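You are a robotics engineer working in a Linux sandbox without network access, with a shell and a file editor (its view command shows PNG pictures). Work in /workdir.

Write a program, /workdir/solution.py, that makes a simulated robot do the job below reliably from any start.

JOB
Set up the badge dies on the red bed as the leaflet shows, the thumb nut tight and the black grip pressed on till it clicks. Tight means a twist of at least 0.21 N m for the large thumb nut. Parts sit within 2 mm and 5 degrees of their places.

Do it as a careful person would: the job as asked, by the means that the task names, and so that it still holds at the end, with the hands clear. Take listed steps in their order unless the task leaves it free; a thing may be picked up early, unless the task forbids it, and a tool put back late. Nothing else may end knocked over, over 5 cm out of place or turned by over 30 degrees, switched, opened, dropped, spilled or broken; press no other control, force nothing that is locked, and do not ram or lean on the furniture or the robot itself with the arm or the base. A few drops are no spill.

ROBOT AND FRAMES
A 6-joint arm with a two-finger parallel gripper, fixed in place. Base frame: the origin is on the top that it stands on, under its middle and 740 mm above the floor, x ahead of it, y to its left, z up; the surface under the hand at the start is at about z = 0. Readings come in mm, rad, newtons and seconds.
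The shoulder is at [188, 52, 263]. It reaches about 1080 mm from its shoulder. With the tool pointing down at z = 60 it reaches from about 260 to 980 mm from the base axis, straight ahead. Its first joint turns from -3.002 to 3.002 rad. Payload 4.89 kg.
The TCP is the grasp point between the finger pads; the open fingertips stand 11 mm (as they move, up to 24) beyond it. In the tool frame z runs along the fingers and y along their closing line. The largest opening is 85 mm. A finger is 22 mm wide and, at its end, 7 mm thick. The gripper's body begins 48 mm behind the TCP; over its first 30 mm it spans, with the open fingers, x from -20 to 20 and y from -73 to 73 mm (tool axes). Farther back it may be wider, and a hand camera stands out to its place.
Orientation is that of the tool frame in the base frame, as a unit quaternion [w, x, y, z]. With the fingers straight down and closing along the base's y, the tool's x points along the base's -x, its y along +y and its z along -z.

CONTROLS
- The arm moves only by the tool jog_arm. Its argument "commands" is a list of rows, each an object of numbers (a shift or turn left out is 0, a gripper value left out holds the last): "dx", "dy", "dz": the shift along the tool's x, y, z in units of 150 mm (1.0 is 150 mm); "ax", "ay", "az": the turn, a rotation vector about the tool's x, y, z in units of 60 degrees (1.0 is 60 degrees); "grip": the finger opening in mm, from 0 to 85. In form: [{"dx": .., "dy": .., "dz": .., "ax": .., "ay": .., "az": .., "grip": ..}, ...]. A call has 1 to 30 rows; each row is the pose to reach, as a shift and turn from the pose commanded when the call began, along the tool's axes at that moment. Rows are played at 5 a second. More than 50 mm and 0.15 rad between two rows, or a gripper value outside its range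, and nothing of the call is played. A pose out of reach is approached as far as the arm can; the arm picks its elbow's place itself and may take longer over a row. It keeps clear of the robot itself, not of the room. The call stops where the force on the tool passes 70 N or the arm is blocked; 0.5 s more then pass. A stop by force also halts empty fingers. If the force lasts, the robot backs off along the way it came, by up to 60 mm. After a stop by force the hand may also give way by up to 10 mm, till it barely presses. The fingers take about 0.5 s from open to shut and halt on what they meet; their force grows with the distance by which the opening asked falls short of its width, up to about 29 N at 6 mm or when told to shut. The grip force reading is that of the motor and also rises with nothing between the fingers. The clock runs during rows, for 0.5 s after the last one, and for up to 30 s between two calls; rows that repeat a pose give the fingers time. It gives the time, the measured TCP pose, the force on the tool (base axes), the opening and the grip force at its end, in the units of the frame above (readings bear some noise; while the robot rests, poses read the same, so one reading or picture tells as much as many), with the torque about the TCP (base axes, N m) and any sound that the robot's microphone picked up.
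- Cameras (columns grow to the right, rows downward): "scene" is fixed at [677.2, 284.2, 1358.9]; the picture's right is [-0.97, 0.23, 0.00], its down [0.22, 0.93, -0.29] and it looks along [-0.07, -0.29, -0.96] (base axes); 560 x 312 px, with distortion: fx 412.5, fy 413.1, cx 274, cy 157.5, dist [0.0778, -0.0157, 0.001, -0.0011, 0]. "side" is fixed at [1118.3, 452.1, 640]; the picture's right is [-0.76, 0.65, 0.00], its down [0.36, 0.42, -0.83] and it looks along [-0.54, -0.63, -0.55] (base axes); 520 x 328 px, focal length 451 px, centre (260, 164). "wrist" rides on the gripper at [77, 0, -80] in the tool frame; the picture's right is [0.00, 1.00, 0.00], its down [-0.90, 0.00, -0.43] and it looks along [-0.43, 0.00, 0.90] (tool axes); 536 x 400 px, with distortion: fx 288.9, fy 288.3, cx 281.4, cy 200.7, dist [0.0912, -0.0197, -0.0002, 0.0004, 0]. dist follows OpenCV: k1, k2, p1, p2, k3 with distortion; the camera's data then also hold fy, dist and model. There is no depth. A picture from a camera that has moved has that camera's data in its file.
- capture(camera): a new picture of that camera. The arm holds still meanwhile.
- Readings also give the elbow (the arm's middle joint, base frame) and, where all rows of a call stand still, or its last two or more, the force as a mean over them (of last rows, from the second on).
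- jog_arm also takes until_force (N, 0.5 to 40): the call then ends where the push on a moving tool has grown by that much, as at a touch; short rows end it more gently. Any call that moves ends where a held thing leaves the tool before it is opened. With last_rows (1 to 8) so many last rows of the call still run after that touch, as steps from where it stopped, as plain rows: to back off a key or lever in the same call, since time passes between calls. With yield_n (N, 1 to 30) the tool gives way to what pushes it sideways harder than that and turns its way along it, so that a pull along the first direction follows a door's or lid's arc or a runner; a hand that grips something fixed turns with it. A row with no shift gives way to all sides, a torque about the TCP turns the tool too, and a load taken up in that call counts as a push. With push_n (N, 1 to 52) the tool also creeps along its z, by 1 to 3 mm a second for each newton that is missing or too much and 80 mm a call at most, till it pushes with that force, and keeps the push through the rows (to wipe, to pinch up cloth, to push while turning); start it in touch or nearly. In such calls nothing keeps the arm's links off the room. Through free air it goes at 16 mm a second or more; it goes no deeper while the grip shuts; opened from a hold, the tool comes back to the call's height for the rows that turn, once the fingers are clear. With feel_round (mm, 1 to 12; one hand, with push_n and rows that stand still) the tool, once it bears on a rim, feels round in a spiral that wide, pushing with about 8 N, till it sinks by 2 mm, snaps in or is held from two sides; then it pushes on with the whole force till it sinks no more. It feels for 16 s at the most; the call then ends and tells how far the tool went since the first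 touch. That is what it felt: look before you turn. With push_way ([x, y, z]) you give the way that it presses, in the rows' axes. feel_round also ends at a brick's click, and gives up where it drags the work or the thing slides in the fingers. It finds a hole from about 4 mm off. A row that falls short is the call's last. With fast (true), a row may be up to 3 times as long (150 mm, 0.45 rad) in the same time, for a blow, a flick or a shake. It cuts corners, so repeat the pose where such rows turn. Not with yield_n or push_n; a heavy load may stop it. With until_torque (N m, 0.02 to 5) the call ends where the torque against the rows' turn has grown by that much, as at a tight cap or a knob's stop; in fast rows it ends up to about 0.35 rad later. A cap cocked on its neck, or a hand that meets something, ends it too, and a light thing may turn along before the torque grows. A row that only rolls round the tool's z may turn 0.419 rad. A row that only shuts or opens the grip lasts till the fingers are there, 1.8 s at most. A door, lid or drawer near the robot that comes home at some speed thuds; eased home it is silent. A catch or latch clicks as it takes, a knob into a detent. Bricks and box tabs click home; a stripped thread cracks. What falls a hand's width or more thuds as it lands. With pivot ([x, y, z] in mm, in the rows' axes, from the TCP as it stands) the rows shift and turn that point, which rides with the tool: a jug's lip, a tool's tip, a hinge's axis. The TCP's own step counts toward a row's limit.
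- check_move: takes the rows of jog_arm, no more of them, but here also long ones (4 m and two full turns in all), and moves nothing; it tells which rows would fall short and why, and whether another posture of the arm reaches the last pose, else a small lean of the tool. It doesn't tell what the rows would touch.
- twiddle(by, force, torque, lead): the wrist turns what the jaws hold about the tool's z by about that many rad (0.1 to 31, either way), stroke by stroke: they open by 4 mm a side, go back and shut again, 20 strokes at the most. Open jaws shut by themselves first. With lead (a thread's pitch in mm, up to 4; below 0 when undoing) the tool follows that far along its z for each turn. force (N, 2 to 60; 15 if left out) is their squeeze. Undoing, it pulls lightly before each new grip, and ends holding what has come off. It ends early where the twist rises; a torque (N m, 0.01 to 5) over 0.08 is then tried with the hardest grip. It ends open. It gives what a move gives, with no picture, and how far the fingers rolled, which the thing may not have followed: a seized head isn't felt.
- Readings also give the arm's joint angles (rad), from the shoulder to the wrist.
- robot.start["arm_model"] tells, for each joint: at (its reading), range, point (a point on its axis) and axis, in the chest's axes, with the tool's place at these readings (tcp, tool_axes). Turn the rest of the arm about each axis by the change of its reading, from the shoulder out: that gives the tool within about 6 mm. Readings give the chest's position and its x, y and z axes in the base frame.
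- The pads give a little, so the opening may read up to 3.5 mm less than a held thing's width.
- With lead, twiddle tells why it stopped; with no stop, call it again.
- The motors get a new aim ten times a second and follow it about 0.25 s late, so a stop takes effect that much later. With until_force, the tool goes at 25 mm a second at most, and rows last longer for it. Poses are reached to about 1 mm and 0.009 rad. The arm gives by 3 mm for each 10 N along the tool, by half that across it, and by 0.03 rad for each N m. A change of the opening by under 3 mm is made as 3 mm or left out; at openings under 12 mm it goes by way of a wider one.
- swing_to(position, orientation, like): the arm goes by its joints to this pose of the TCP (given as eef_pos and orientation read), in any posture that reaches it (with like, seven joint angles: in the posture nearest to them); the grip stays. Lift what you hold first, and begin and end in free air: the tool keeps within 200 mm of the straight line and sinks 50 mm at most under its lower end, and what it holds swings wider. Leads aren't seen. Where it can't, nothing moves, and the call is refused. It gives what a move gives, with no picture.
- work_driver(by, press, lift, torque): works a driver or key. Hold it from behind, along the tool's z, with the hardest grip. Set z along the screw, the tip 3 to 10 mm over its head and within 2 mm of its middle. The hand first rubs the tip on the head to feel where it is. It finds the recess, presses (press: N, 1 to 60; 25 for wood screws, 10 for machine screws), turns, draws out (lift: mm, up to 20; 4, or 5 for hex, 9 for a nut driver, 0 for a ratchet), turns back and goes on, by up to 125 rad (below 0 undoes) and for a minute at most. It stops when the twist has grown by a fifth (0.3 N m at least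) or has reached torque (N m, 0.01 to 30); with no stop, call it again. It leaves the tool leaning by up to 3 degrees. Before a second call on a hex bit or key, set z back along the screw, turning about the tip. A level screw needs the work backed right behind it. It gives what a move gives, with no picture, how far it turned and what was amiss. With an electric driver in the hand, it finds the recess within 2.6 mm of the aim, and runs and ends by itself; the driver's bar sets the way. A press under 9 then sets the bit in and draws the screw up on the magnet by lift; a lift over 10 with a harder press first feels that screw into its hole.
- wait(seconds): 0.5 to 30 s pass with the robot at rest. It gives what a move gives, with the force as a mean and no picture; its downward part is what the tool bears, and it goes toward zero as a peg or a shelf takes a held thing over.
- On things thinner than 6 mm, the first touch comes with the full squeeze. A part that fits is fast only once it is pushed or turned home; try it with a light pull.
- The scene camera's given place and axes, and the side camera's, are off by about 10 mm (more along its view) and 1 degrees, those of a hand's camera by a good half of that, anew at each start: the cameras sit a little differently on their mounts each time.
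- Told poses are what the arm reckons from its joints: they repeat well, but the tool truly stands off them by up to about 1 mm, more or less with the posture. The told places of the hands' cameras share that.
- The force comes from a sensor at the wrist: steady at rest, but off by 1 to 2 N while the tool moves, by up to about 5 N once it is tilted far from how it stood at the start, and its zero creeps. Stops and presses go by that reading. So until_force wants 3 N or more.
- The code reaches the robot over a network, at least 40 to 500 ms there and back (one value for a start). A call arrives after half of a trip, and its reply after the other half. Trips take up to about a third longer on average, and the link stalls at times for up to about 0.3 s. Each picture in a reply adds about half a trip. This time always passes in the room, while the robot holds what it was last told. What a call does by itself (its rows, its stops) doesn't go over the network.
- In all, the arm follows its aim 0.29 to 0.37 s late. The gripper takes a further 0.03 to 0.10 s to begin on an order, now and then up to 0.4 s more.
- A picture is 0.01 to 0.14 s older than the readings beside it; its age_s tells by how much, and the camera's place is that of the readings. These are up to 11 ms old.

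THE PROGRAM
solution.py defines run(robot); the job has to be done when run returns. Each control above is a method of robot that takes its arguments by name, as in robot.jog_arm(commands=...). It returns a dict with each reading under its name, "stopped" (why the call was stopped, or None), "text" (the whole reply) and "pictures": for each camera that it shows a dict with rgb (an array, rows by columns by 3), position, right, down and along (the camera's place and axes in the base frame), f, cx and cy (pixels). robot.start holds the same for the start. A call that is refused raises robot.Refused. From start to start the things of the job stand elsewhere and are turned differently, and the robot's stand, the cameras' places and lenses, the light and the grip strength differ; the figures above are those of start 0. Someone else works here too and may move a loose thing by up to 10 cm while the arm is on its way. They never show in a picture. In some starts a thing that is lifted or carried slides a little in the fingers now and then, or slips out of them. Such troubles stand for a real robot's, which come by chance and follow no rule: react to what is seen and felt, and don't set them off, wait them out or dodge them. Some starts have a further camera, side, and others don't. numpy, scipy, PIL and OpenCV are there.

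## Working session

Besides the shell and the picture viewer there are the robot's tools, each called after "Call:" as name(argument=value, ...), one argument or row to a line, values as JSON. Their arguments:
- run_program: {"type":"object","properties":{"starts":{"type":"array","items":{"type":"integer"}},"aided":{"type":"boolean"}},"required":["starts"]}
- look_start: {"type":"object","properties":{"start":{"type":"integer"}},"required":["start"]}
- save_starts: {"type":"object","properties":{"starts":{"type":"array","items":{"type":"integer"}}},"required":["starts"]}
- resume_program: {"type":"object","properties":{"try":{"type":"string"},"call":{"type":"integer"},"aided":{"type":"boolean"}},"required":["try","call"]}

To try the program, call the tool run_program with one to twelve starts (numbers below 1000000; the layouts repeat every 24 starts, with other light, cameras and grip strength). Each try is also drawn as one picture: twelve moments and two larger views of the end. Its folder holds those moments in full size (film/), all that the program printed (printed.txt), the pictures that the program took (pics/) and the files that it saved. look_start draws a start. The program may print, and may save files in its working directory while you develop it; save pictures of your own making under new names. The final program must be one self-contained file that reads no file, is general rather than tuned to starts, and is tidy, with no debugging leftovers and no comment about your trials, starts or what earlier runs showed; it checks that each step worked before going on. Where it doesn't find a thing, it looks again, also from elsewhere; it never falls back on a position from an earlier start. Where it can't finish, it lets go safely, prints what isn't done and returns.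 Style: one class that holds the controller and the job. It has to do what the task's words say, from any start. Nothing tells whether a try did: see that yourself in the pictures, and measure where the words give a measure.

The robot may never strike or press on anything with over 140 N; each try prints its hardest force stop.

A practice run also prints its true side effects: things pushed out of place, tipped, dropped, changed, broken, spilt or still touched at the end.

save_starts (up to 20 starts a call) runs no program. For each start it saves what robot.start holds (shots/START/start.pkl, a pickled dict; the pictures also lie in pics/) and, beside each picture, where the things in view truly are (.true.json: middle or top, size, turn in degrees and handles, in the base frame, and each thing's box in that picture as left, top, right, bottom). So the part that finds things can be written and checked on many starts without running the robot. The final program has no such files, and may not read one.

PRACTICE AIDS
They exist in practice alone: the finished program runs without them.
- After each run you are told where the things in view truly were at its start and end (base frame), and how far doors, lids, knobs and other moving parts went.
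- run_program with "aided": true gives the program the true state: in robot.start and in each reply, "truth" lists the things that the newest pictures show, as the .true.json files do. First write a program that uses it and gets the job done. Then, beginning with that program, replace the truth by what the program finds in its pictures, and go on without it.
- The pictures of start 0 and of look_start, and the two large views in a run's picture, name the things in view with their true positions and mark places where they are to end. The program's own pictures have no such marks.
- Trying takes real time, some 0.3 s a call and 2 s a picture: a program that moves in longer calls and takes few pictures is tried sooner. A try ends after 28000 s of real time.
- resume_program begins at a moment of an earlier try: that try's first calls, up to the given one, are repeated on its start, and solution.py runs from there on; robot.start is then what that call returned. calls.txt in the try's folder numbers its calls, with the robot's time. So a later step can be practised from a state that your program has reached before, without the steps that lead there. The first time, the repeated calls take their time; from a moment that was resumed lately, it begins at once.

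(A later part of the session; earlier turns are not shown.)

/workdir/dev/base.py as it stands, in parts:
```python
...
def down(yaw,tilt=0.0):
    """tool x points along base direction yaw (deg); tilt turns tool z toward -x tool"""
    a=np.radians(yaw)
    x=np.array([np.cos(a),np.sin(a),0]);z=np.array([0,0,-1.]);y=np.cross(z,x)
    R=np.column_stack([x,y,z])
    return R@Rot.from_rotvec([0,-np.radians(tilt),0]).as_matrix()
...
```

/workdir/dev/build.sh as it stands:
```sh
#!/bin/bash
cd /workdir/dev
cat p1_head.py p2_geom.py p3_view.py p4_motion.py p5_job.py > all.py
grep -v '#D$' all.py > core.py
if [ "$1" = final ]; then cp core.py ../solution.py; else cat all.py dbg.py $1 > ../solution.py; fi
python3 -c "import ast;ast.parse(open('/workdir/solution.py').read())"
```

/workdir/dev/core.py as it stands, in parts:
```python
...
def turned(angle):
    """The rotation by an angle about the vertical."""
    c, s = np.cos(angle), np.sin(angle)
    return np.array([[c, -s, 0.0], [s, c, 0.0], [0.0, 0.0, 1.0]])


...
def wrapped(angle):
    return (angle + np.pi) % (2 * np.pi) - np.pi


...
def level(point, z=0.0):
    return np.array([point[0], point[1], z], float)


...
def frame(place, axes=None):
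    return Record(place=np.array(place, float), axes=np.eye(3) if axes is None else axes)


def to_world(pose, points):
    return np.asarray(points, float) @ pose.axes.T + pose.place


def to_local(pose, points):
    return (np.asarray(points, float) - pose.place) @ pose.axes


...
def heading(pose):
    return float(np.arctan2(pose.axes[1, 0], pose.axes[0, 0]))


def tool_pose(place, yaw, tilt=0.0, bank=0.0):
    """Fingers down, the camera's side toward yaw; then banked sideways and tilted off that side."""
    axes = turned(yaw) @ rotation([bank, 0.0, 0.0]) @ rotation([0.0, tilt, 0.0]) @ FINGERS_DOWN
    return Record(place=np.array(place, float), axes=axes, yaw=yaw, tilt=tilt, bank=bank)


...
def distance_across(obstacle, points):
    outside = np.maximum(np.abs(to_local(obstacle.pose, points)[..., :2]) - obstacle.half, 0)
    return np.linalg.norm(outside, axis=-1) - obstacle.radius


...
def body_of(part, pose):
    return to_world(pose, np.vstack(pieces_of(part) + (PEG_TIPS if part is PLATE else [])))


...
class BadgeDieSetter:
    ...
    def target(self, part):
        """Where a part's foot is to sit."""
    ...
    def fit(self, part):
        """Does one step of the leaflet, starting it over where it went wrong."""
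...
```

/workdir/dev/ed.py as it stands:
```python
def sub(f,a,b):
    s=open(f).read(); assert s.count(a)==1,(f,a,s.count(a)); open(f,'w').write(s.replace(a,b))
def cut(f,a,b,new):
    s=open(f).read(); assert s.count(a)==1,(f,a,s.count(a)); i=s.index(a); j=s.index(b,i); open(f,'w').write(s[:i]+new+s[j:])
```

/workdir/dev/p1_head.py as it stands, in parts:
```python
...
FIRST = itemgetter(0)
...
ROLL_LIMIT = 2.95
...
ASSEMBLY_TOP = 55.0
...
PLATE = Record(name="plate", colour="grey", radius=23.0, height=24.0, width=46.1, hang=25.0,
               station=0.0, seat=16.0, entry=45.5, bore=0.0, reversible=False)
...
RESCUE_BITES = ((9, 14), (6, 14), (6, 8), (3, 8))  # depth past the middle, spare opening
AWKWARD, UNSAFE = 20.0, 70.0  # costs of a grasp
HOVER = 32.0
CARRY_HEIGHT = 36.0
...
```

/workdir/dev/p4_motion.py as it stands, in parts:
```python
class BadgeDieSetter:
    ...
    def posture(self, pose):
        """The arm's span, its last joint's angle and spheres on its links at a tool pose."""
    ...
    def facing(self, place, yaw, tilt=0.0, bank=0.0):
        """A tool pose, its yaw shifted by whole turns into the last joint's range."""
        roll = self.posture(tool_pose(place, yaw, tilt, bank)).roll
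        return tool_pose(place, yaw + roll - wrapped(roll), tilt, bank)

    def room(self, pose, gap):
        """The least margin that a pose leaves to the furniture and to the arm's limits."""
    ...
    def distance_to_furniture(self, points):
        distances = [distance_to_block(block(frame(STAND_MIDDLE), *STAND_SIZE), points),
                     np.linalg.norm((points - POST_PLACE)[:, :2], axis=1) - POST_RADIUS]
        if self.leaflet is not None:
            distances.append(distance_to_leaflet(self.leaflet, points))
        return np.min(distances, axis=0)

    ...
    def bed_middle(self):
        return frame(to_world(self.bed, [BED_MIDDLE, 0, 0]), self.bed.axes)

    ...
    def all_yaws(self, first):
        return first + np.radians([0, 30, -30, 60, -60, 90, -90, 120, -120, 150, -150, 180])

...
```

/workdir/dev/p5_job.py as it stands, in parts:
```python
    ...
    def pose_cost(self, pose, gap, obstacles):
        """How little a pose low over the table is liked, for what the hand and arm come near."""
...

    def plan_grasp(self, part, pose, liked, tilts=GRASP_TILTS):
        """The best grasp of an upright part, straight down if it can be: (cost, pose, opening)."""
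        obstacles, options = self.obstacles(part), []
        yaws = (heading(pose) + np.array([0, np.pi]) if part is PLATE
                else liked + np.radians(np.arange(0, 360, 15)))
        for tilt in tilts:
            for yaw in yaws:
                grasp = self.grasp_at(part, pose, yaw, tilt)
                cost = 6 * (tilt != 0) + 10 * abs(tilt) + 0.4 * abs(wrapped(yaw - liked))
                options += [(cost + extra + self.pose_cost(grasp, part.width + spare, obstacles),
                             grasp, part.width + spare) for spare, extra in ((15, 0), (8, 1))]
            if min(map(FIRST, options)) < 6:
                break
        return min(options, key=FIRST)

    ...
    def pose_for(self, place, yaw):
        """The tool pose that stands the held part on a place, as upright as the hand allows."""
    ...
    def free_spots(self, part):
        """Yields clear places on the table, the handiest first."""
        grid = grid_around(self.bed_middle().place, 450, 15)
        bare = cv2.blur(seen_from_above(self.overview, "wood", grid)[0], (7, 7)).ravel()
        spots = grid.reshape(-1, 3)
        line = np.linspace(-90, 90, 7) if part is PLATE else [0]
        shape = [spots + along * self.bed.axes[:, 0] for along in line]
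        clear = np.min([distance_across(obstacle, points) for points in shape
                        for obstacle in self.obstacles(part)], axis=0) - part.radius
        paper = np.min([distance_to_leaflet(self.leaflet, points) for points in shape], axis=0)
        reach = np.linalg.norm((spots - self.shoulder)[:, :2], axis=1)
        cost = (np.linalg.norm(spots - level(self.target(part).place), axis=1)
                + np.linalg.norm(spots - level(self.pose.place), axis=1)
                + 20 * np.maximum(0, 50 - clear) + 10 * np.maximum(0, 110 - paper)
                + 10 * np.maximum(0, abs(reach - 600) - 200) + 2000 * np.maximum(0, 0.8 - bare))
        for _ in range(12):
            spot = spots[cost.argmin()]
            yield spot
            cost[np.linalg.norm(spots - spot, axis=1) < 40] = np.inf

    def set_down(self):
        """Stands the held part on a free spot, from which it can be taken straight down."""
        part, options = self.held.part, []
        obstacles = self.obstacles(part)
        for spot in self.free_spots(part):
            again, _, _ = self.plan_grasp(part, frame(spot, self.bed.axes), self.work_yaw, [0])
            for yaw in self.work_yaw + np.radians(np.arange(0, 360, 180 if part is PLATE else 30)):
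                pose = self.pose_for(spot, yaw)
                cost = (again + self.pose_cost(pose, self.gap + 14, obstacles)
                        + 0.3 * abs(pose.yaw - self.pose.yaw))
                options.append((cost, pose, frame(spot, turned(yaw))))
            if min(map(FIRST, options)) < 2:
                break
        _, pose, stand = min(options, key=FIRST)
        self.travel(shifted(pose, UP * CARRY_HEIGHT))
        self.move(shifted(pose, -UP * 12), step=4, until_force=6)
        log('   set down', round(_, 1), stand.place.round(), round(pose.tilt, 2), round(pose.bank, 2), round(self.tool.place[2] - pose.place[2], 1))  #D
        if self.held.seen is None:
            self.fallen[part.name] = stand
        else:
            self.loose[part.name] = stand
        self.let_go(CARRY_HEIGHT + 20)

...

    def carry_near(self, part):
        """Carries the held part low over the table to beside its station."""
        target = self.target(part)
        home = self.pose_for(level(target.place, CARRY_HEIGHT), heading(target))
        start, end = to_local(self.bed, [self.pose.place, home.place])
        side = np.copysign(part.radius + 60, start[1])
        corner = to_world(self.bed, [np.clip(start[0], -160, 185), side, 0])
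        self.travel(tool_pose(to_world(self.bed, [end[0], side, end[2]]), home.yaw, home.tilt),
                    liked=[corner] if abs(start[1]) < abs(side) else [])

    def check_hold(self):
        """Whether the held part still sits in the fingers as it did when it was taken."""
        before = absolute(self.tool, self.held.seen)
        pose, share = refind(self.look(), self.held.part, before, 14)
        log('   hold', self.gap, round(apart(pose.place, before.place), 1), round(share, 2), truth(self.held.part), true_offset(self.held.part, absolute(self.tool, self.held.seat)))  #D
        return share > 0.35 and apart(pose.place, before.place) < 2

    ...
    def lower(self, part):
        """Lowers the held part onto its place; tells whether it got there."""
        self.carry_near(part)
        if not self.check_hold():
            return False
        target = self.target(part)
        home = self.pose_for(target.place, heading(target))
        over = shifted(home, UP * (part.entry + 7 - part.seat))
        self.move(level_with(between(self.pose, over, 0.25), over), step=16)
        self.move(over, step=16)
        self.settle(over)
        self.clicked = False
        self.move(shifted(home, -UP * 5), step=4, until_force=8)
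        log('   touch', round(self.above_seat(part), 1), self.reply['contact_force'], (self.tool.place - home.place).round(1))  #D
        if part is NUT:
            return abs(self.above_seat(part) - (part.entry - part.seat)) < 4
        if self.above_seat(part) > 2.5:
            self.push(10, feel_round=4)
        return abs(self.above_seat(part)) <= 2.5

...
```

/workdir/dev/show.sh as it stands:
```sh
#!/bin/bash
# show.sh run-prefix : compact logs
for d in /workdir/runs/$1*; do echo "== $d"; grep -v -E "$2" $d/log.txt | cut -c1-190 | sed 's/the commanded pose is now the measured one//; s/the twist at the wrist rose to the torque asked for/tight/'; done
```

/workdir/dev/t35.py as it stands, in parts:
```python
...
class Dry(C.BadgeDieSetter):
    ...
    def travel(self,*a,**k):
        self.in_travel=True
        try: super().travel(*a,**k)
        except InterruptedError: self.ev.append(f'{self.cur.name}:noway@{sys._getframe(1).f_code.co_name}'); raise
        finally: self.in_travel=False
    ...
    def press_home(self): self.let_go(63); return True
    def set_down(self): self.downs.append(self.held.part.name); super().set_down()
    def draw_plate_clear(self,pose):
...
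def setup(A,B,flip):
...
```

View /workdir/dev/a.png

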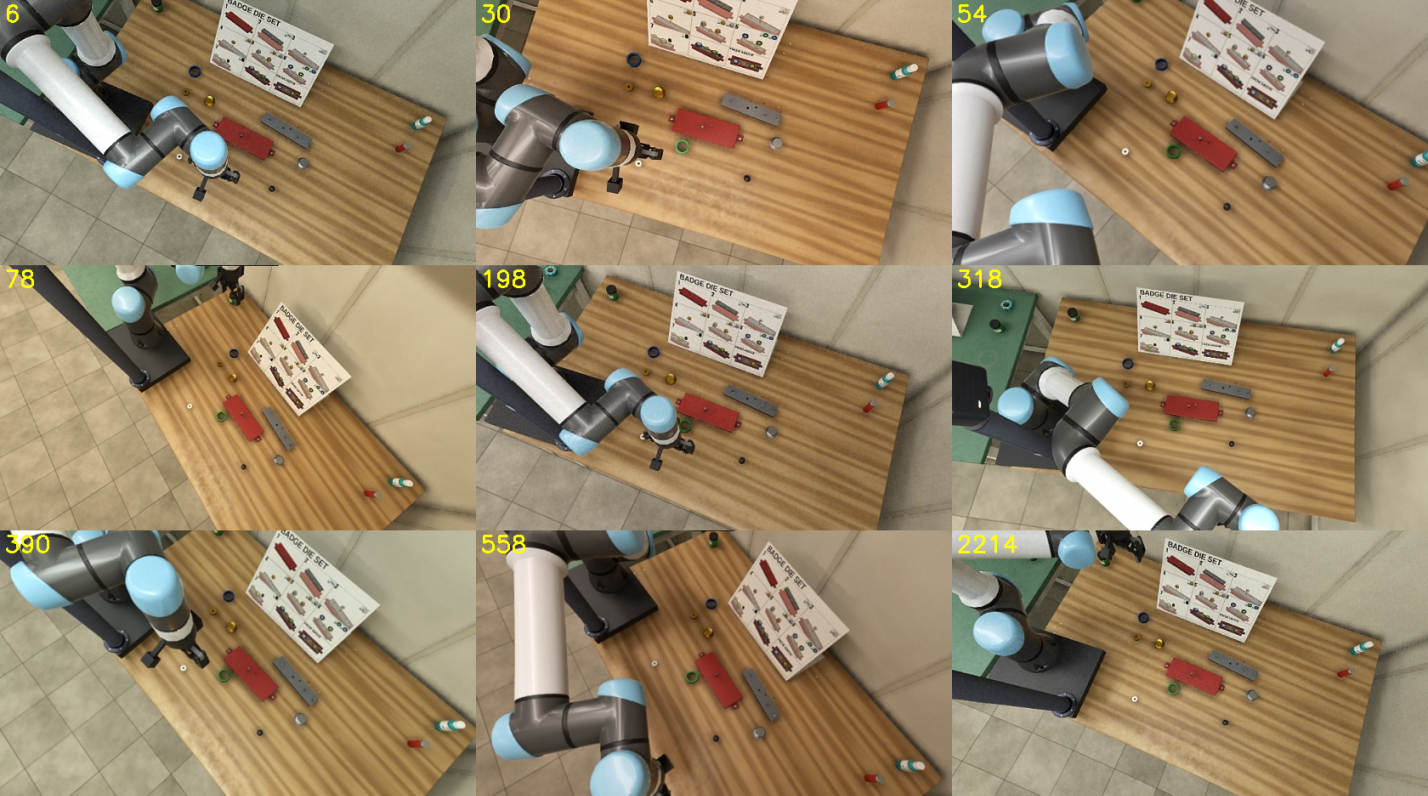

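```bash
cd /workdir/dev; cat > t36.py <<'E'
import sys; a=eval(sys.argv[1]); name=sys.argv[2]; sys.argv=sys.argv[:2]
from t35 import *
j=setup(*a)
pg=j.plan_grasp; sd=j.set_down; co=j.close_on
def close_on(g,**k):
    print('grasp',g.place,'yaw %.0f tilt %.2f room %.0f roll %.2f'%(np.degrees(g.yaw),g.tilt,j.room(g,60),j.posture(g).roll)); return co(g,**k)
j.close_on=close_on
for part in C.PARTS:
    if part.name!=name: j.fitted[part.name]=j.target(part); j.loose.pop(part.name,0); continue
    try: j.fit(part)
    except RuntimeError as e: print(e)
    print(j.ev[:5],j.downs[:3]); break
E
python3 t36.py "(6,6,0)" "green ring"; python3 t36.py "(5,6,0)" "blue ring" | tail -18;  python3 t36.py "(0,6,0)" "blue ring" | head -5
python3 - <<'E'
import sys; sys.argv=['x']
from t35 import *
j=setup(6,6,0)
for y in range(-380,-860,-60):
    print(y,[round(j.room(j.facing(np.array([x,y,60.]),j.work_yaw),60)) for x in range(-40,400,40)])
E
```

```text
grasp [ 108. -513.   26.] yaw 26 tilt 0.15 room 19 roll 1.00
grasp [  68. -641.   26.] yaw 131 tilt -0.15 room 44 roll -0.87
grasp [ 141. -789.   25.] yaw 86 tilt 0.00 room 112 roll -0.00
[] ['green ring', 'green ring']
grasp [  45. -545.   28.] yaw 161 tilt -0.45 room 41 roll -1.30
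grasp [  68. -629.   27.] yaw 116 tilt -0.30 room 55 roll -0.57
grasp [  37. -657.   26.] yaw 116 tilt -0.15 room 40 roll -0.66
grasp [  37. -657.   26.] yaw 116 tilt -0.15 room 40 roll -0.66
grasp [  37. -657.   26.] yaw 116 tilt -0.15 room 40 roll -0.66
grasp [  37. -657.   26.] yaw 116 tilt -0.15 room 40 roll -0.66
grasp [  37. -657.   26.] yaw 116 tilt -0.15 room 40 roll -0.66
grasp [  37. -657.   26.] yaw 116 tilt -0.15 room 40 roll -0.66
grasp [  37. -657.   26.] yaw 116 tilt -0.15 room 40 roll -0.66
grasp [  37. -657.   26.] yaw 116 tilt -0.15 room 40 roll -0.66
grasp [  37. -657.   26.] yaw 116 tilt -0.15 room 40 roll -0.66
grasp [  37. -657.   26.] yaw 116 tilt -0.15 room 40 roll -0.66
grasp [  37. -657.   26.] yaw 116 tilt -0.15 room 40 roll -0.66
grasp [  37. -657.   26.] yaw 116 tilt -0.15 room 40 roll -0.66
the blue ring could not be fitted
[] ['blue ring', 'blue ring', 'blue ring']
grasp [ 120. -755.   25.] yaw 86 tilt 0.00 room 91 roll -0.03
grasp [  96. -759.   25.] yaw 86 tilt 0.00 room 86 roll -0.06
grasp [  96. -759.   25.] yaw 86 tilt 0.00 room 86 roll -0.06
grasp [  96. -759.   25.] yaw 86 tilt 0.00 room 86 roll -0.06
grasp [  96. -759.   25.] yaw 86 tilt 0.00 room 86 roll -0.06
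-380 [-71, -53, -31, -9, 13, 27, 38, 50, 65, 73, 37]
-440 [-55, -37, -19, -8, 5, 18, 32, 48, 65, 70, 34]
-500 [-57, -43, -28, -13, 2, 18, 35, 52, 70, 67, 32]
-560 [-49, -36, -21, -5, 11, 27, 44, 61, 79, 64, 29]
-620 [-25, -14, -2, 12, 27, 43, 59, 76, 94, 62, 26]
-680 [4, 13, 23, 35, 49, 63, 78, 95, 95, 59, 23]
-740 [35, 42, 51, 62, 74, 87, 101, 116, 92, 56, 21]
-800 [67, 73, 81, 91, 101, 113, 126, 140, 108, 79, 53]
```

```bash
cd /workdir/dev; python3 - <<'E'
from ed import *
f='p5_job.py'
sub(f,'''                cost = 6 * (tilt != 0) + 10 * abs(tilt) + 0.4 * abs(wrapped(yaw - liked))
''','''                cost = REGRASP * (tilt != 0) + 10 * abs(tilt) + 0.4 * abs(wrapped(yaw - liked))
                if part is PLATE and not self.can_face(yaw + heading(self.bed) - heading(pose)):
                    cost += 2 * REGRASP
''')
sub(f,'''            if min(map(FIRST, options)) < 6:
''','''            if min(map(FIRST, options)) < REGRASP:
''')
sub(f,'''    def plan_grasp(self''','''    def can_face(self, yaw):
        """Whether the last joint's range lets the hand stand at a yaw over the bed."""
        over_bed = self.facing(level(self.bed_middle().place, ASSEMBLY_TOP), yaw)
        return abs(self.posture(over_bed).roll) < ROLL_LIMIT

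    def plan_grasp(self''')
sub(f,'''        for _ in range(12):
            spot = spots''','''        for _ in range(50):
            spot = spots''')
cut(f,'''    def set_down(self):''','''        _, pose, stand = min(options, key=FIRST)''','''    def stands_at(self, part, spot):
        """Poses for a part on a spot, each with the cost of taking it straight down from there."""
        if part is not PLATE:
            again, _, _ = self.plan_grasp(part, frame(spot), self.work_yaw, [0])
            return [(again, frame(spot, turned(yaw))) for yaw in self.all_yaws(self.work_yaw)]
        stands, obstacles = [], self.obstacles(part)
        for turn, skew in itertools.product((0, np.pi), (0, 0.45, -0.45)):
            stand = frame(spot, self.bed.axes @ turned(turn + skew))
            again, _, _ = self.plan_grasp(part, stand, self.work_yaw, [0])
            clear = min(distance_across(other, body_of(part, stand)).min() for other in obstacles)
            stands.append((again + 4 * abs(skew) + max(0, 20 - clear), stand))
        return stands

    def set_down(self):
        """Stands the held part on a free spot, from which it can be taken straight down."""
        part, options = self.held.part, []
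        obstacles = self.obstacles(part)
        for tried, spot in enumerate(self.free_spots(part)):
            for again, stand in self.stands_at(part, spot):
                pose = self.pose_for(spot, heading(stand))
                cost = (again + REGRASP * (again > REGRASP) + 0.3 * abs(pose.yaw - self.pose.yaw)
                        + self.pose_cost(pose, self.gap + 14, obstacles))
                options.append((cost, pose, stand))
            if min(map(FIRST, options)) < (2 if tried < 12 else REGRASP):
                break
''')
cut(f,'''    def carry_near(self''','''    def check_hold(''','''    def carry_near(self, part):
        """Carries the held part low over the table to beside its station, where there is room."""
        target = self.target(part)
        home = self.pose_for(level(target.place, CARRY_HEIGHT), heading(target))
        start, end = to_local(self.bed, [self.pose.place, home.place])
        side = np.copysign(part.radius + 60, start[1])
        corner = to_world(self.bed, [np.clip(start[0], -160, 185), side, 0])
        beside = [tool_pose(to_world(self.bed, [end[0], across, end[2]]), home.yaw, home.tilt)
                  for across in (side, -side)]
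        self.travel(max(beside, key=lambda pose: min(self.room(pose, self.gap), 5)),
                    liked=[corner] if abs(start[1]) < abs(side) else [])

''')
sub(f,'''        self.carry_near(part)
        if not self.check_hold():
            return False
        target = self.target(part)
        home = self.pose_for(target.place, heading(target))
''','''        target = self.target(part)
        home = self.pose_for(target.place, heading(target))
        if not self.can_face(home.yaw):
            return False
        self.carry_near(part)
        if not self.check_hold():
            return False
''')
sub('p1_head.py','''AWKWARD, UNSAFE = 20.0, 70.0  # costs of a grasp''','''REGRASP, AWKWARD, UNSAFE = 6.0, 20.0, 70.0  # costs of a grasp''')
E
./build.sh final; python3 lint.py; time OMP_NUM_THREADS=1 timeout 560 python3 t35.py "[(a,a,0) for a in range(24)]+[(a,6,0) for a in range(24)]"
```

```text
unused ['__init__']
kw unused set()
48 of 48
real	1m33.218s
user	2m57.734s
sys	0m0.100s
```

```bash
cd /workdir/dev; (time OMP_NUM_THREADS=1 python3 t35.py "[(a,6,1) for a in range(24)]+[(a,b,(a+b)%2) for b in range(24) for a in range(24) if b!=6 and a!=b]") > cross.txt 2>&1; cat cross.txt
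```

```text
Still running in the background as job /tmp/bash_jobs.1000/91ab9b416c5a (pid 8199).
```

```bash
cd /workdir/dev; wc -l cross.txt; cut -c1-260 cross.txt | head -70
```

```text
5 cross.txt
506 of 553

real	9m45.006s
user	19m15.105s
sys	0m0.467s
```

```bash
cd /workdir/dev; cat > t37.py <<'E'
import sys; todo=eval(sys.argv[1]); sys.argv=sys.argv[:2]
import t35
from t35 import *
base=t35.setup
def setup(A,seed):
    j=base(A,A,0); rng=np.random.default_rng(A*1000+seed)
    for part in C.PARTS:
        if part.name not in j.loose: continue
        for _ in range(20):
            p=j.loose[part.name]; q=C.frame(p.place+rng.uniform(50,100)*C.turned(rng.uniform(0,7))[:,0],p.axes@C.turned(rng.uniform(-.5,.5)))
            b=C.body_of(part,q)
            if min(C.distance_across(o,b).min() for o in j.obstacles(part))>8 and j.distance_to_furniture(b).min()>10 and not (abs(C.to_local(j.leaflet,q.place)[0])<240 and C.to_local(j.leaflet,q.place)[1]>-30):
                j.loose[part.name]=q; break
    return j
t35.setup=setup
if __name__=='__main__':
    from multiprocessing import Pool
    with Pool(2) as P:
        for o in P.imap(one,todo):
            if o: print(o,flush=True)
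    print(len(todo))
E
time OMP_NUM_THREADS=1 timeout 570 python3 t37.py "[(a,s) for a in range(24) for s in range(10)]+[(6,s) for s in range(10,30)]" | cut -c1-300
```

```text
(0, 7) ['cupped die:noway@hover_over', 'FAIL the cupped die could not be fitted [ 803. -455.    0.] leaf [-247.   86.    0.]'] []
(6, 0) ['nylon collar:noway@hover_over', 'nylon collar:ROOM-109@recover', 'FAIL the nylon collar could not be fitted [ -18. -329.    0.] leaf [-176. -440.    0.]'] []
(6, 8) ['nylon collar:noway@hover_over', 'FAIL the nylon collar could not be fitted [ -55. -420.    0.] leaf [ -83. -472.    0.]'] []
(6, 10) ['nylon collar:noway@hover_over', 'FAIL the nylon collar could not be fitted [ -36. -329.    0.] leaf [-175. -458.    0.]'] []
(6, 12) ['nylon collar:noway@hover_over', 'FAIL the nylon collar could not be fitted [ -50. -374.    0.] leaf [-129. -469.    0.]'] []
(6, 15) ['nylon collar:noway@set_down'] ['nylon collar']
(6, 19) ['nylon collar:noway@hover_over', 'FAIL the nylon collar could not be fitted [ -51. -329.    0.] leaf [-175. -473.    0.]'] []
(6, 21) ['nylon collar:noway@hover_over', 'FAIL the nylon collar could not be fitted [ -31. -427.    0.] leaf [ -78. -447.    0.]'] []
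(6, 22) ['nylon collar:noway@hover_over', 'FAIL the nylon collar could not be fitted [ -39. -346.    0.] leaf [-158. -460.    0.]'] []
(6, 29) ['nylon collar:noway@hover_over', 'FAIL the nylon collar could not be fitted [ -25. -341.    0.] leaf [-163. -446.    0.]'] []
260
real	7m37.566s
user	14m50.230s
sys	0m0.196s
```

```bash
cd /workdir/dev; head -30 drop.py drop2.py drop3.py drop4.py; cat brief.sh; cat dbg.py
```

```text
==> drop.py <==
class Dropper(BadgeDieSetter):
    def put_in_place(s, part):
        if not hasattr(s,'rng'): s.rng=np.random.default_rng(int(abs(s.bed.place[0]*100))); s.dropped=set()
        if part.name in s.dropped or abs(s.pose.tilt)>0.05: return super().put_in_place(part)
        s.dropped.add(part.name); t=s.target(part)
        home=s.pose_for(t.place,heading(t)); side=np.sign(to_local(s.bed,s.pose.place)[1])
        off=s.rng.uniform(50,72) if part is PLATE else s.rng.uniform(5,60)
        s.carry_near(part); over=shifted(home,UP*((36 if part is PLATE else part.entry+7)-part.seat)+side*off*s.bed.axes[:,1])
        s.move(level_with(s.pose,over)); s.move(over,step=16)
        log('   DROP',round(off))
        s.set_grip(s.gap+14); s.fallen[part.name]=frame(level(s.tool.place)); s.held=None
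        raise InterruptedError('dropped')
JOB=Dropper

==> drop2.py <==
class Dropper(BadgeDieSetter):
    def put_in_place(s, part):
        if not hasattr(s,'rng'): s.rng=np.random.default_rng(int(abs(s.bed.place[0]*100))); s.dropped=set()
        if part not in (PLATE,FLAT_DIE) or part.name in s.dropped or abs(s.pose.tilt)>0.05: return super().put_in_place(part)
        s.dropped.add(part.name); t=s.target(part)
        home=s.pose_for(t.place,heading(t)); side=np.sign(to_local(s.bed,s.pose.place)[1])
        off=s.rng.uniform(50,72) if part is PLATE else s.rng.uniform(4,22)
        s.carry_near(part); over=shifted(home,UP*((36 if part is PLATE else part.entry+7)-part.seat)+side*off*s.bed.axes[:,1])
        s.move(level_with(s.pose,over)); s.move(over,step=16)
        log('   DROP',round(off))
        s.set_grip(s.gap+14); s.fallen[part.name]=frame(level(s.tool.place)); s.held=None
        raise InterruptedError('dropped')
JOB=Dropper

==> drop3.py <==
class Dropper(BadgeDieSetter):
    def put_in_place(s, part):
        if not hasattr(s,'rng'): s.rng=np.random.default_rng(int(abs(s.bed.place[0]*100))); s.dropped=set()
        if part not in (FLAT_DIE,CUPPED_DIE) or part.name in s.dropped or abs(s.pose.tilt)>0.05: return super().put_in_place(part)
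        s.dropped.add(part.name); t=s.target(part)
        home=s.pose_for(t.place,heading(t)); side=np.sign(to_local(s.bed,s.pose.place)[1])
        off=s.rng.uniform(50,72) if part is PLATE else s.rng.uniform(4,18)
        s.carry_near(part); over=shifted(home,UP*((36 if part is PLATE else part.entry+7)-part.seat)+off*(s.bed.axes@turned(s.rng.uniform(-0.8,0.8)))[:,0])
        s.move(level_with(s.pose,over)); s.move(over,step=16)
        log('   DROP',round(off))
        s.set_grip(s.gap+14); s.fallen[part.name]=frame(level(s.tool.place)); s.held=None
        raise InterruptedError('dropped')
JOB=Dropper

==> drop4.py <==
class Dropper(BadgeDieSetter):
    def put_in_place(s, part):
        if not s.left or abs(s.pose.tilt)>0.05: return super().put_in_place(part)
        s.left-=1; t=s.target(part)
        home=s.pose_for(t.place,heading(t)); side=np.sign(to_local(s.bed,s.pose.place)[1])
        off=s.rng.uniform(2,10)
        s.carry_near(part); over=shifted(home,UP*(part.entry+7-part.seat)+side*off*s.bed.axes[:,1])
        s.move(level_with(s.pose,over)); s.move(over,step=16)
        log('   DROP',round(off))
        s.set_grip(s.gap+14); s.fallen[part.name]=frame(level(s.tool.place)); s.held=None
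        s.recover(); return True
    def run(s):
        s.get_bearings(); s.left=4; s.rng=np.random.default_rng(int(abs(s.bed.place[0]*100)))
        while not s.fitted: s.fit(PLATE)
        log('DONE')
JOB=Dropper
#!/bin/bash
./show.sh $1 '^   (stock|grasp 0|gripped|twiddle None|hover share (1|0.[6-9])|inspect [a-z ]* (1|0.[6-9])|touch (-|)[01]\.|hold [0-9.]+ [01]\.[0-9] (1|0.[6-9])|INTERRUPTED (dropped|stopped in row [0-9]+: the held)|touch [67]\.|.*heard: snap|push [23]|twiddle the twist|fallen spot 0\.[01])'"$2" | grep -v -E '^(plate|nylon collar|thumb nut|flat die|cupped die|blue ring|green ring|black grip)$'


import pickle, time as _time, builtins
_log=open('log.txt','w')
TN={'plate':'die plate','nylon collar':'nylon collar','thumb nut':'large thumb nut','flat die':'flat die','cupped die':'cupped die','blue ring':'blue die ring','green ring':'green die ring','black grip':'plate grip'}
def log(*a): builtins.print(*a,file=_log,flush=True)
np.set_printoptions(suppress=True,legacy='1.25') if int(np.__version__[0])>=2 else np.set_printoptions(suppress=True)
SPY=None
def truth(part):
    t=SPY.truth.get(TN[part.name])
    return '' if not t else 'T'+str([int(c) for c in t['centre']])+f" y{t['yaw']:.0f} t{t['tilt']}"
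def true_offset(part,pose):
    t=SPY.truth.get(TN[part.name])
    return '' if not t else 'off'+str((to_local(pose,t['centre'])-UP*part.height/2).round(1))
class Spy:
    def __init__(s, robot, save=True):
        s.r=robot; s.start=robot.start; s.Refused=robot.Refused; s.n=0; s.calls=0; s.truth={}; s.job=None; s.save=save; s.tag=''
        s.take(robot.start)
    def take(s,o):
        for t in o.get('truth') or []: s.truth[t['name']]=t
    def __getattr__(s,k):
        f=getattr(s.r,k)
        def g(**kw):
            o=f(**kw); s.calls+=1
            if k=='capture':
                s.take(o); s.n+=1
                if s.save:
                    import inspect
                    st=inspect.stack()[1:9]; chain=[f.function for f in st]
                    part=next((f.frame.f_locals['part'].name for f in st if 'part' in f.frame.f_locals),'')
                    j=s.job; state={a:b for a,b in vars(j).items() if a not in('robot','overview','reply')}
                    pickle.dump(dict(reply=o,camera=kw['camera'],chain=chain,tag=part,call=s.calls,**state),open(f'v{s.calls:03d}.pkl','wb'))
            elif k!='check_move':
                heard=[l for l in o['text'].split('\n') if l.startswith('heard')]
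                if heard or (o.get('stopped') and 'until_force' not in kw and k!='twiddle') or 'left the' in (o.get('stopped') or ''): log(f'   [{s.calls}] {k}',heard,(o.get('stopped') or '').split(';')[0],o['eef_pos'],o['finger_gap'])
            return o
        return g
JOB=BadgeDieSetter
def run(robot):
    global SPY
    SPY=Spy(robot); j=JOB(SPY); SPY.job=j
    try: j.run()
    except RuntimeError as e: log('FAILED',e); print('FAILED',e)
    finally: log('calls',SPY.calls,'pictures',SPY.n,'cpu',round(_time.process_time()),'time',j.reply['time'])
```

```bash
cd /workdir/dev; ./build.sh drop2.py
```

```text
(no output)
```

Call:
run_program(
  starts=[2028,136,342,2214,2203,2209],
  aided=true,
)

```text
start 2028: the program ran to its end; ended at 727 s after 313 calls; force stops 0; side effects: none; picture: runs/046_start2028/film.png
truly, at the start (base frame, mm): die plate middle [792.0, -206.0, 12.0], turned 4.0 degrees; nylon collar middle [538.0, -9.0, 6.0], turned 124.0 degrees; flat die middle [306.0, -248.0, 13.0], turned -122.0 degrees; blue die ring middle [733.0, -13.0, 8.0], turned 166.0 degrees; cupped die middle [926.0, -5.0, 13.0], turned -53.0 degrees; green die ring middle [394.0, -90.0, 8.0], turned 130.0 degrees; large thumb nut middle [477.0, 9.0, 8.0], turned -23.0 degrees; plate grip middle [312.0, -57.0, 13.0], turned -47.0 degrees; leaflet middle [560.0, -410.0, 133.0], turned -173.0 degrees
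truly, at the end (base frame, mm): die plate middle [535.0, -134.0, 28.0], turned -178.0 degrees; nylon collar middle [549.0, -133.0, 34.0], turned 32.0 degrees; flat die middle [612.0, -132.0, 41.0], turned -100.0 degrees; blue die ring middle [612.0, -132.0, 42.0], turned 167.0 degrees; cupped die middle [484.0, -136.0, 41.0], turned -53.0 degrees; green die ring middle [484.0, -136.0, 42.0], turned 161.0 degrees; large thumb nut middle [549.0, -133.0, 46.0], turned -60.0 degrees; plate grip middle [441.0, -138.0, 41.0], turned -48.0 degrees; leaflet middle [560.0, -410.0, 133.0], turned -173.0 degrees

start 136: the program ran to its end; ended at 634 s after 290 calls; force stops 0; side effects: none; picture: runs/046_start136/film.png
truly, at the start (base frame, mm): die plate middle [540.0, -295.0, 12.0], turned -21.0 degrees; nylon collar middle [687.0, -265.0, 6.0], turned 27.0 degrees; flat die middle [216.0, -405.0, 13.0], turned 42.0 degrees; blue die ring middle [772.0, -235.0, 8.0], turned 113.0 degrees; cupped die middle [763.0, -75.0, 13.0], turned -42.0 degrees; green die ring middle [492.0, -52.0, 8.0], turned 176.0 degrees; large thumb nut middle [819.0, -144.0, 8.0], turned 39.0 degrees; plate grip middle [341.0, -209.0, 13.0], turned 167.0 degrees; leaflet middle [584.0, -496.0, 133.0], turned -171.0 degrees
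truly, at the end (base frame, mm): die plate middle [540.0, -185.0, 28.0], turned -176.0 degrees; nylon collar middle [553.0, -183.0, 33.0], turned 127.0 degrees; flat die middle [617.0, -179.0, 41.0], turned -35.0 degrees; blue die ring middle [618.0, -179.0, 42.0], turned 112.0 degrees; cupped die middle [490.0, -188.0, 41.0], turned -42.0 degrees; green die ring middle [489.0, -189.0, 42.0], turned 176.0 degrees; large thumb nut middle [554.0, -184.0, 46.0], turned 0.0 degrees; plate grip middle [446.0, -192.0, 41.0], turned 168.0 degrees; leaflet middle [584.0, -496.0, 133.0], turned -171.0 degrees

start 342: the program ran to its end; ended at 765 s after 333 calls; force stops 0; side effects: none; picture: runs/046_start342/film.png
truly, at the start (base frame, mm): die plate middle [286.0, -721.0, 12.0], turned -99.0 degrees; nylon collar middle [18.0, -381.0, 6.0], turned -154.0 degrees; flat die middle [189.0, -829.0, 13.0], turned -88.0 degrees; blue die ring middle [366.0, -281.0, 8.0], turned 156.0 degrees; cupped die middle [273.0, -391.0, 13.0], turned -14.0 degrees; green die ring middle [106.0, -514.0, 8.0], turned 108.0 degrees; large thumb nut middle [269.0, -287.0, 8.0], turned 33.0 degrees; plate grip middle [49.0, -756.0, 13.0], turned -136.0 degrees; glitter jar middle [572.0, -12.0, 28.0], turned -122.0 degrees; leaflet middle [511.0, -536.0, 133.0], turned -94.0 degrees
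truly, at the end (base frame, mm): die plate middle [186.0, -582.0, 28.0], turned -94.0 degrees; nylon collar middle [187.0, -568.0, 33.0], turned -154.0 degrees; flat die middle [190.0, -505.0, 41.0], turned -91.0 degrees; blue die ring middle [190.0, -505.0, 42.0], turned -153.0 degrees; cupped die middle [183.0, -632.0, 41.0], turned -13.0 degrees; green die ring middle [183.0, -631.0, 42.0], turned 108.0 degrees; large thumb nut middle [187.0, -568.0, 46.0], turned -7.0 degrees; plate grip middle [180.0, -676.0, 41.0], turned -136.0 degrees; leaflet middle [511.0, -536.0, 133.0], turned -94.0 degrees

start 2214: the program ran to its end; ended at 820 s after 361 calls; force stops 0; side effects: none; picture: runs/046_start2214/film.png
truly, at the start (base frame, mm): die plate middle [285.0, -721.0, 12.0], turned -99.0 degrees; nylon collar middle [18.0, -381.0, 6.0], turned -154.0 degrees; flat die middle [189.0, -829.0, 13.0], turned -88.0 degrees; blue die ring middle [366.0, -281.0, 8.0], turned 156.0 degrees; cupped die middle [273.0, -391.0, 13.0], turned -14.0 degrees; green die ring middle [106.0, -514.0, 8.0], turned 108.0 degrees; large thumb nut middle [269.0, -287.0, 8.0], turned 33.0 degrees; plate grip middle [48.0, -756.0, 13.0], turned -136.0 degrees; leaflet middle [510.0, -536.0, 133.0], turned -94.0 degrees; glitter jar middle [572.0, -12.0, 28.0], turned -122.0 degrees
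truly, at the end (base frame, mm): die plate middle [186.0, -582.0, 28.0], turned -93.0 degrees; nylon collar middle [187.0, -568.0, 33.0], turned -154.0 degrees; flat die middle [191.0, -504.0, 41.0], turned 82.0 degrees; blue die ring middle [191.0, -504.0, 42.0], turned 156.0 degrees; cupped die middle [183.0, -632.0, 41.0], turned -13.0 degrees; green die ring middle [183.0, -632.0, 42.0], turned 108.0 degrees; large thumb nut middle [187.0, -568.0, 46.0], turned -6.0 degrees; plate grip middle [181.0, -676.0, 41.0], turned -136.0 degrees; leaflet middle [510.0, -536.0, 133.0], turned -94.0 degrees

start 2203: the program ran to its end; ended at 738 s after 340 calls; force stops 0; side effects: none; picture: runs/046_start2203/film.png
truly, at the start (base frame, mm): die plate middle [649.0, -365.0, 12.0], turned 173.0 degrees; nylon collar middle [821.0, -309.0, 6.0], turned -107.0 degrees; flat die middle [259.0, -398.0, 13.0], turned 4.0 degrees; blue die ring middle [933.0, -390.0, 8.0], turned 5.0 degrees; cupped die middle [834.0, -143.0, 13.0], turned 117.0 degrees; green die ring middle [302.0, -330.0, 8.0], turned -15.0 degrees; large thumb nut middle [692.0, -293.0, 8.0], turned 39.0 degrees; plate grip middle [443.0, -334.0, 13.0], turned 11.0 degrees
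truly, at the end (base frame, mm): die plate middle [528.0, -245.0, 28.0], turned 176.0 degrees; nylon collar middle [542.0, -246.0, 34.0], turned -108.0 degrees; flat die middle [605.0, -250.0, 41.0], turned 102.0 degrees; blue die ring middle [606.0, -251.0, 42.0], turned 20.0 degrees; cupped die middle [478.0, -242.0, 41.0], turned 114.0 degrees; green die ring middle [478.0, -243.0, 42.0], turned -16.0 degrees; large thumb nut middle [542.0, -246.0, 47.0], turned 0.0 degrees; plate grip middle [434.0, -239.0, 41.0], turned -31.0 degrees; leaflet middle [551.0, -506.0, 133.0], turned 176.0 degrees

start 2209: the program ran to its end; ended at 672 s after 284 calls; force stops 0; side effects: none; picture: runs/046_start2209/film.png
truly, at the start (base frame, mm): die plate middle [519.0, -380.0, 12.0], turned -15.0 degrees; nylon collar middle [806.0, -172.0, 6.0], turned 33.0 degrees; flat die middle [246.0, -287.0, 13.0], turned 112.0 degrees; blue die ring middle [714.0, -388.0, 8.0], turned 83.0 degrees; cupped die middle [914.0, -231.0, 13.0], turned 115.0 degrees; green die ring middle [324.0, -287.0, 8.0], turned -6.0 degrees; large thumb nut middle [803.0, -92.0, 8.0], turned 171.0 degrees; plate grip middle [250.0, -352.0, 13.0], turned 37.0 degrees
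truly, at the end (base frame, mm): die plate middle [538.0, -261.0, 28.0], turned 177.0 degrees; nylon collar middle [551.0, -262.0, 34.0], turned 33.0 degrees; flat die middle [616.0, -265.0, 41.0], turned -163.0 degrees; blue die ring middle [616.0, -266.0, 42.0], turned 83.0 degrees; cupped die middle [488.0, -259.0, 41.0], turned 115.0 degrees; green die ring middle [488.0, -259.0, 42.0], turned -6.0 degrees; large thumb nut middle [552.0, -262.0, 47.0], turned 128.0 degrees; plate grip middle [444.0, -257.0, 41.0], turned 37.0 degrees; leaflet middle [427.0, -567.0, 133.0], turned 176.0 degrees
```

```bash
cd /workdir/dev; ./brief.sh 046 | cut -c1-150 | head -120; ./build.sh final; python3 lint.py; cp ../solution.py good_047.py
```

```text
== /workdir/runs/046_start136
   DROP 71
   fallen spot 0.85 [ 548. -256.   10.] T[545, -256, 12] y-176 t0
   fallen fit [ 544.9 -255.4    7.5] 4 T[545, -256, 12] y-176 t0
   ways [(1, 0.75), (179, 0.75), (179, 0.89), (1, 1.0)]
   found [ 545.1 -255.9    6.9] 1 T[545, -256, 12] y-176 t0
   grasp 71.0 tilt 0 opening 61.1
   DRAW CLEAR 0.0 [ 0.08 -1.    0.  ]
   drawn 10.1 None
   hover share 0.0 0.4 [ 687.3 -265.5    1.5] T[721, -331, 6] y36 t0
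   DROP 17
   fallen fit [ 629.7 -178.7   45. ] 14 T[614, -262, 13] y25 t0
   ways [(26, 0.25), (172, 0.15), (26, 0.23), (5, 0.22), (5, 0.22), (3, 0.2), (1, 0.23), (1, 0.23), (3, 0.22), (6, 0.23), (16, 0.2), (5, 0.22), (25, 0
   fallen spot 0.79 [ 615. -258.   10.] T[614, -262, 13] y25 t0
   fallen fit [ 613.8 -260.9   14. ] 2 T[614, -262, 13] y25 t0
   ways [(0, 0.96), (179, 0.6)]
   found [ 613.8 -261.6   14. ] 0 T[614, -262, 13] y25 t0
DONE
calls 290 pictures 89 cpu 26 time 634.4
== /workdir/runs/046_start2028
   DROP 50
   fallen spot 0.32 [ 548. -214.   22.] T[538, -214, 23] y-178 t90
   fallen fit [ 539.5 -206.6   26. ] 94 T[538, -214, 23] y-178 t90
   ways [(90, 0.68), (90, 0.71), (90, 0.75), (90, 0.8)]
   found [ 537.9 -208.7   22.8] 90 T[538, -214, 23] y-178 t90
   rescue 4.0 0.0 0.0 36.0 [ 538. -209.   49.]
   rescue grip 11.9 [ 0.1 -0.2  0. ]
   set down 0.0 [612.  91.   0.] 0.0 0.6 -0.1
   fallen spot 0.82 [630. 106.  10.] T[612, 105, 12] y-177 t0
   fallen fit [612.5 104.1   9. ] 1 T[612, 105, 12] y-177 t0
   ways [(0, 0.75), (180, 0.76), (180, 0.86), (0, 0.96)]
   found [612.2 104.5   6.6] 0 T[612, 105, 12] y-177 t0
   hover share 0.0 0.46 [537.9  -8.6   1.8] T[509, -68, 6] y123 t0
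   DROP 20
   fallen fit [ 612.4 -180.4   45. ] 14 T[616, -185, 23] y-101 t34
   ways [(15, 0.28), (152, 0.19), (7, 0.27), (7, 0.25), (15, 0.24), (21, 0.27), (19, 0.29), (21, 0.26), (12, 0.25), (11, 0.22), (10, 0.22), (10, 0.25)
   fallen spot 0.74 [ 619. -187.   10.] T[616, -185, 23] y-101 t34
   fallen fit [ 616.5 -186.    23.5] 37 T[616, -185, 23] y-101 t34
   ways [(34, 0.94), (132, 0.19)]
   found [ 616.  -185.2   24.5] 34 T[616, -185, 23] y-101 t34
   rescue 2.0 -0.5 0.0 60.0 [ 616. -191.   36.]
   rescue grip 34.7 [ 0.5 -1.1  2.9]
   set down 0.0 [ 747. -149.    0.] 0.1 0.0 4.2
   fallen spot 0.94 [ 747. -149.   10.] T[747, -150, 13] y-100 t0
   fallen fit [ 746.  -149.9   14. ] 2 T[747, -150, 13] y-100 t0
   ways [(1, 0.95), (179, 0.63)]
   found [ 746.5 -150.5   13.9] 1 T[747, -150, 13] y-100 t0
   grasp 9.0 tilt -0.3 opening 36.8
   set down 0.0 [462. -29.   0.] -0.3 0.0 -0.3
DONE
calls 313 pictures 95 cpu 31 time 726.5
== /workdir/runs/046_start2203
   grasp 1.8 tilt 0 opening 61.1
   DROP 62
   fallen spot 0.89 [ 524. -325.   22.] T[527, -327, 12] y-178 t0
   fallen fit [ 526.9 -326.     6.5] 0 T[527, -327, 12] y-178 t0
   ways [(0, 0.76), (180, 0.76), (180, 0.88), (0, 0.99)]
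   found [ 527.2 -326.7    6.2] 0 T[527, -327, 12] y-178 t0
   grasp 18.6 tilt 0.3 opening 54.1
   set down 0.0 [ 529. -125.    0.] 0.3 0.0 0.1
   DROP 22
   fallen fit [ 616.7 -252.2   45. ] 14 T[588, -361, 13] y-19 t180
   ways [(20, 0.19), (173, 0.13), (13, 0.21), (5, 0.2), (9, 0.17), (3, 0.19), (3, 0.2), (6, 0.19), (6, 0.2), (6, 0.23), (8, 0.19), (13, 0.21), (16, 0.
   fallen spot 0.71 [ 590. -365.   10.] T[588, -361, 13] y-19 t180
   fallen fit [ 588.2 -361.    12. ] 180 T[588, -361, 13] y-19 t180
   ways [(179, 0.79), (24, 0.47)]
   found [ 588.  -360.9   12.1] 179 T[588, -361, 13] y-19 t180
   rescue 2.7 -1.0 0.0 60.0 [ 598. -356.   23.]
   rescue grip 44.3 [0.2 0.2 0.3]
   set down 0.0 [ 724. -305.    0.] 0.62 0.0 -2.5
   fallen spot 0.31 [ 748. -302.   10.] T[742, -297, 20] y-48 t107
   fallen fit [ 746.5 -293.    22. ] 90 T[742, -297, 20] y-48 t107
   ways [(106, 0.69), (85, 0.27)]
   found [ 742.6 -297.3   20.3] 106 T[742, -297, 20] y-48 t107
   rescue -1.9 0.62 0.0 60.0 [ 749. -294.   31.]
   rescue grip 44.3 [ 0.4  0.2 -0.5]
   set down 1.1 [ 739. -290.    0.] -1.0 -0.0 -4.1
   fallen spot 0.91 [ 739. -290.   10.] T[739, -291, 13] y102 t0
   fallen fit [ 739.5 -290.    14.5] 3 T[739, -291, 13] y102 t0
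   ways [(0, 0.99), (177, 0.63)]
   found [ 739.4 -291.2   13.6] 0 T[739, -291, 13] y102 t0
   [236] jog_arm [] stopped in row 16: the held thing left the tool [635.5, -152.6, 72.0] 0.0
   fallen spot 0.84 [ 674. -153.   10.] T[676, -151, 13] y115 t0
   fallen fit [ 675.4 -151.6   13. ] 2 T[676, -151, 13] y115 t0
   ways [(1, 0.86), (178, 0.65)]
   found [ 675.8 -150.9   13.4] 1 T[676, -151, 13] y115 t0
   grasp 9.0 tilt 0.3 opening 62.5
   set down 0.1 [ 739. -305.    0.] 0.3 0.0 -0.0
   hold 47.5 0.2 0.57 T[599, -334, 44] y20 t1 off[ 0.9  0.9 -0.4]
   grasp 5.3 tilt 0 opening 36.8
DONE
calls 340 pictures 103 cpu 32 time 737.9
== /workdir/runs/046_start2209
   DROP 61
   fallen spot 0.86 [ 540. -329.   10.] T[534, -329, 19] y177 t21
   fallen fit [ 535.3 -328.8   19. ] 41 T[534, -329, 19] y177 t21
   ways [(20, 0.99), (160, 0.87), (160, 0.75), (20, 0.75)]
   found [ 534.2 -326.6   14.2] 20 T[534, -329, 19] y177 t21
   rescue 5.2 -0.0 -0.3 60.0 [ 534. -330.   34.]
   rescue grip 46.4 [-0.1  0.   0.3]
   set down 0.0 [ 540. -142.    0.] -0.0 0.0 2.2
   fallen spot 0.82 [ 558. -142.   10.] T[539, -140, 12] y177 t0
   fallen fit [ 539.6 -139.2    6. ] 2 T[539, -140, 12] y177 t0
   ways [(0, 0.99), (180, 0.88), (180, 0.76), (0, 0.76)]
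   found [ 539.2 -139.6    6.4] 0 T[539, -140, 12] y177 t0
   DROP 15
   fallen fit [ 585.  -309.5   45. ] 14 T[614, -345, 13] y137 t0
   ways [(24, 0.16), (163, 0.14), (9, 0.19), (10, 0.17), (16, 0.17), (21, 0.2), (19, 0.19), (19, 0.15), (15, 0.19), (13, 0.17), (16, 0.17), (31, 0.18)
   fallen spot 0.83 [ 615. -343.   10.] T[614, -345, 13] y137 t0
   fallen fit [ 614.5 -344.1   14. ] 2 T[614, -345, 13] y137 t0
   ways [(0, 0.95), (180, 0.61)]
   found [ 614.1 -344.9   13.9] 0 T[614, -345, 13] y137 t0
DONE
calls 284 pictures 84 cpu 25 time 672.0
== /workdir/runs/046_start2214
   DROP 62
   fallen spot 0.84 [ 250. -597.   10.] T[251, -587, 20] y-94 t22
   fallen fit [ 250.8 -586.9   21. ] 42 T[251, -587, 20] y-94 t22
   ways [(21, 0.73), (159, 0.73), (159, 0.86), (21, 0.98)]
   found [ 248.8 -586.5   14.1] 21 T[251, -587, 20] y-94 t22
unused ['__init__']
kw unused set()
```

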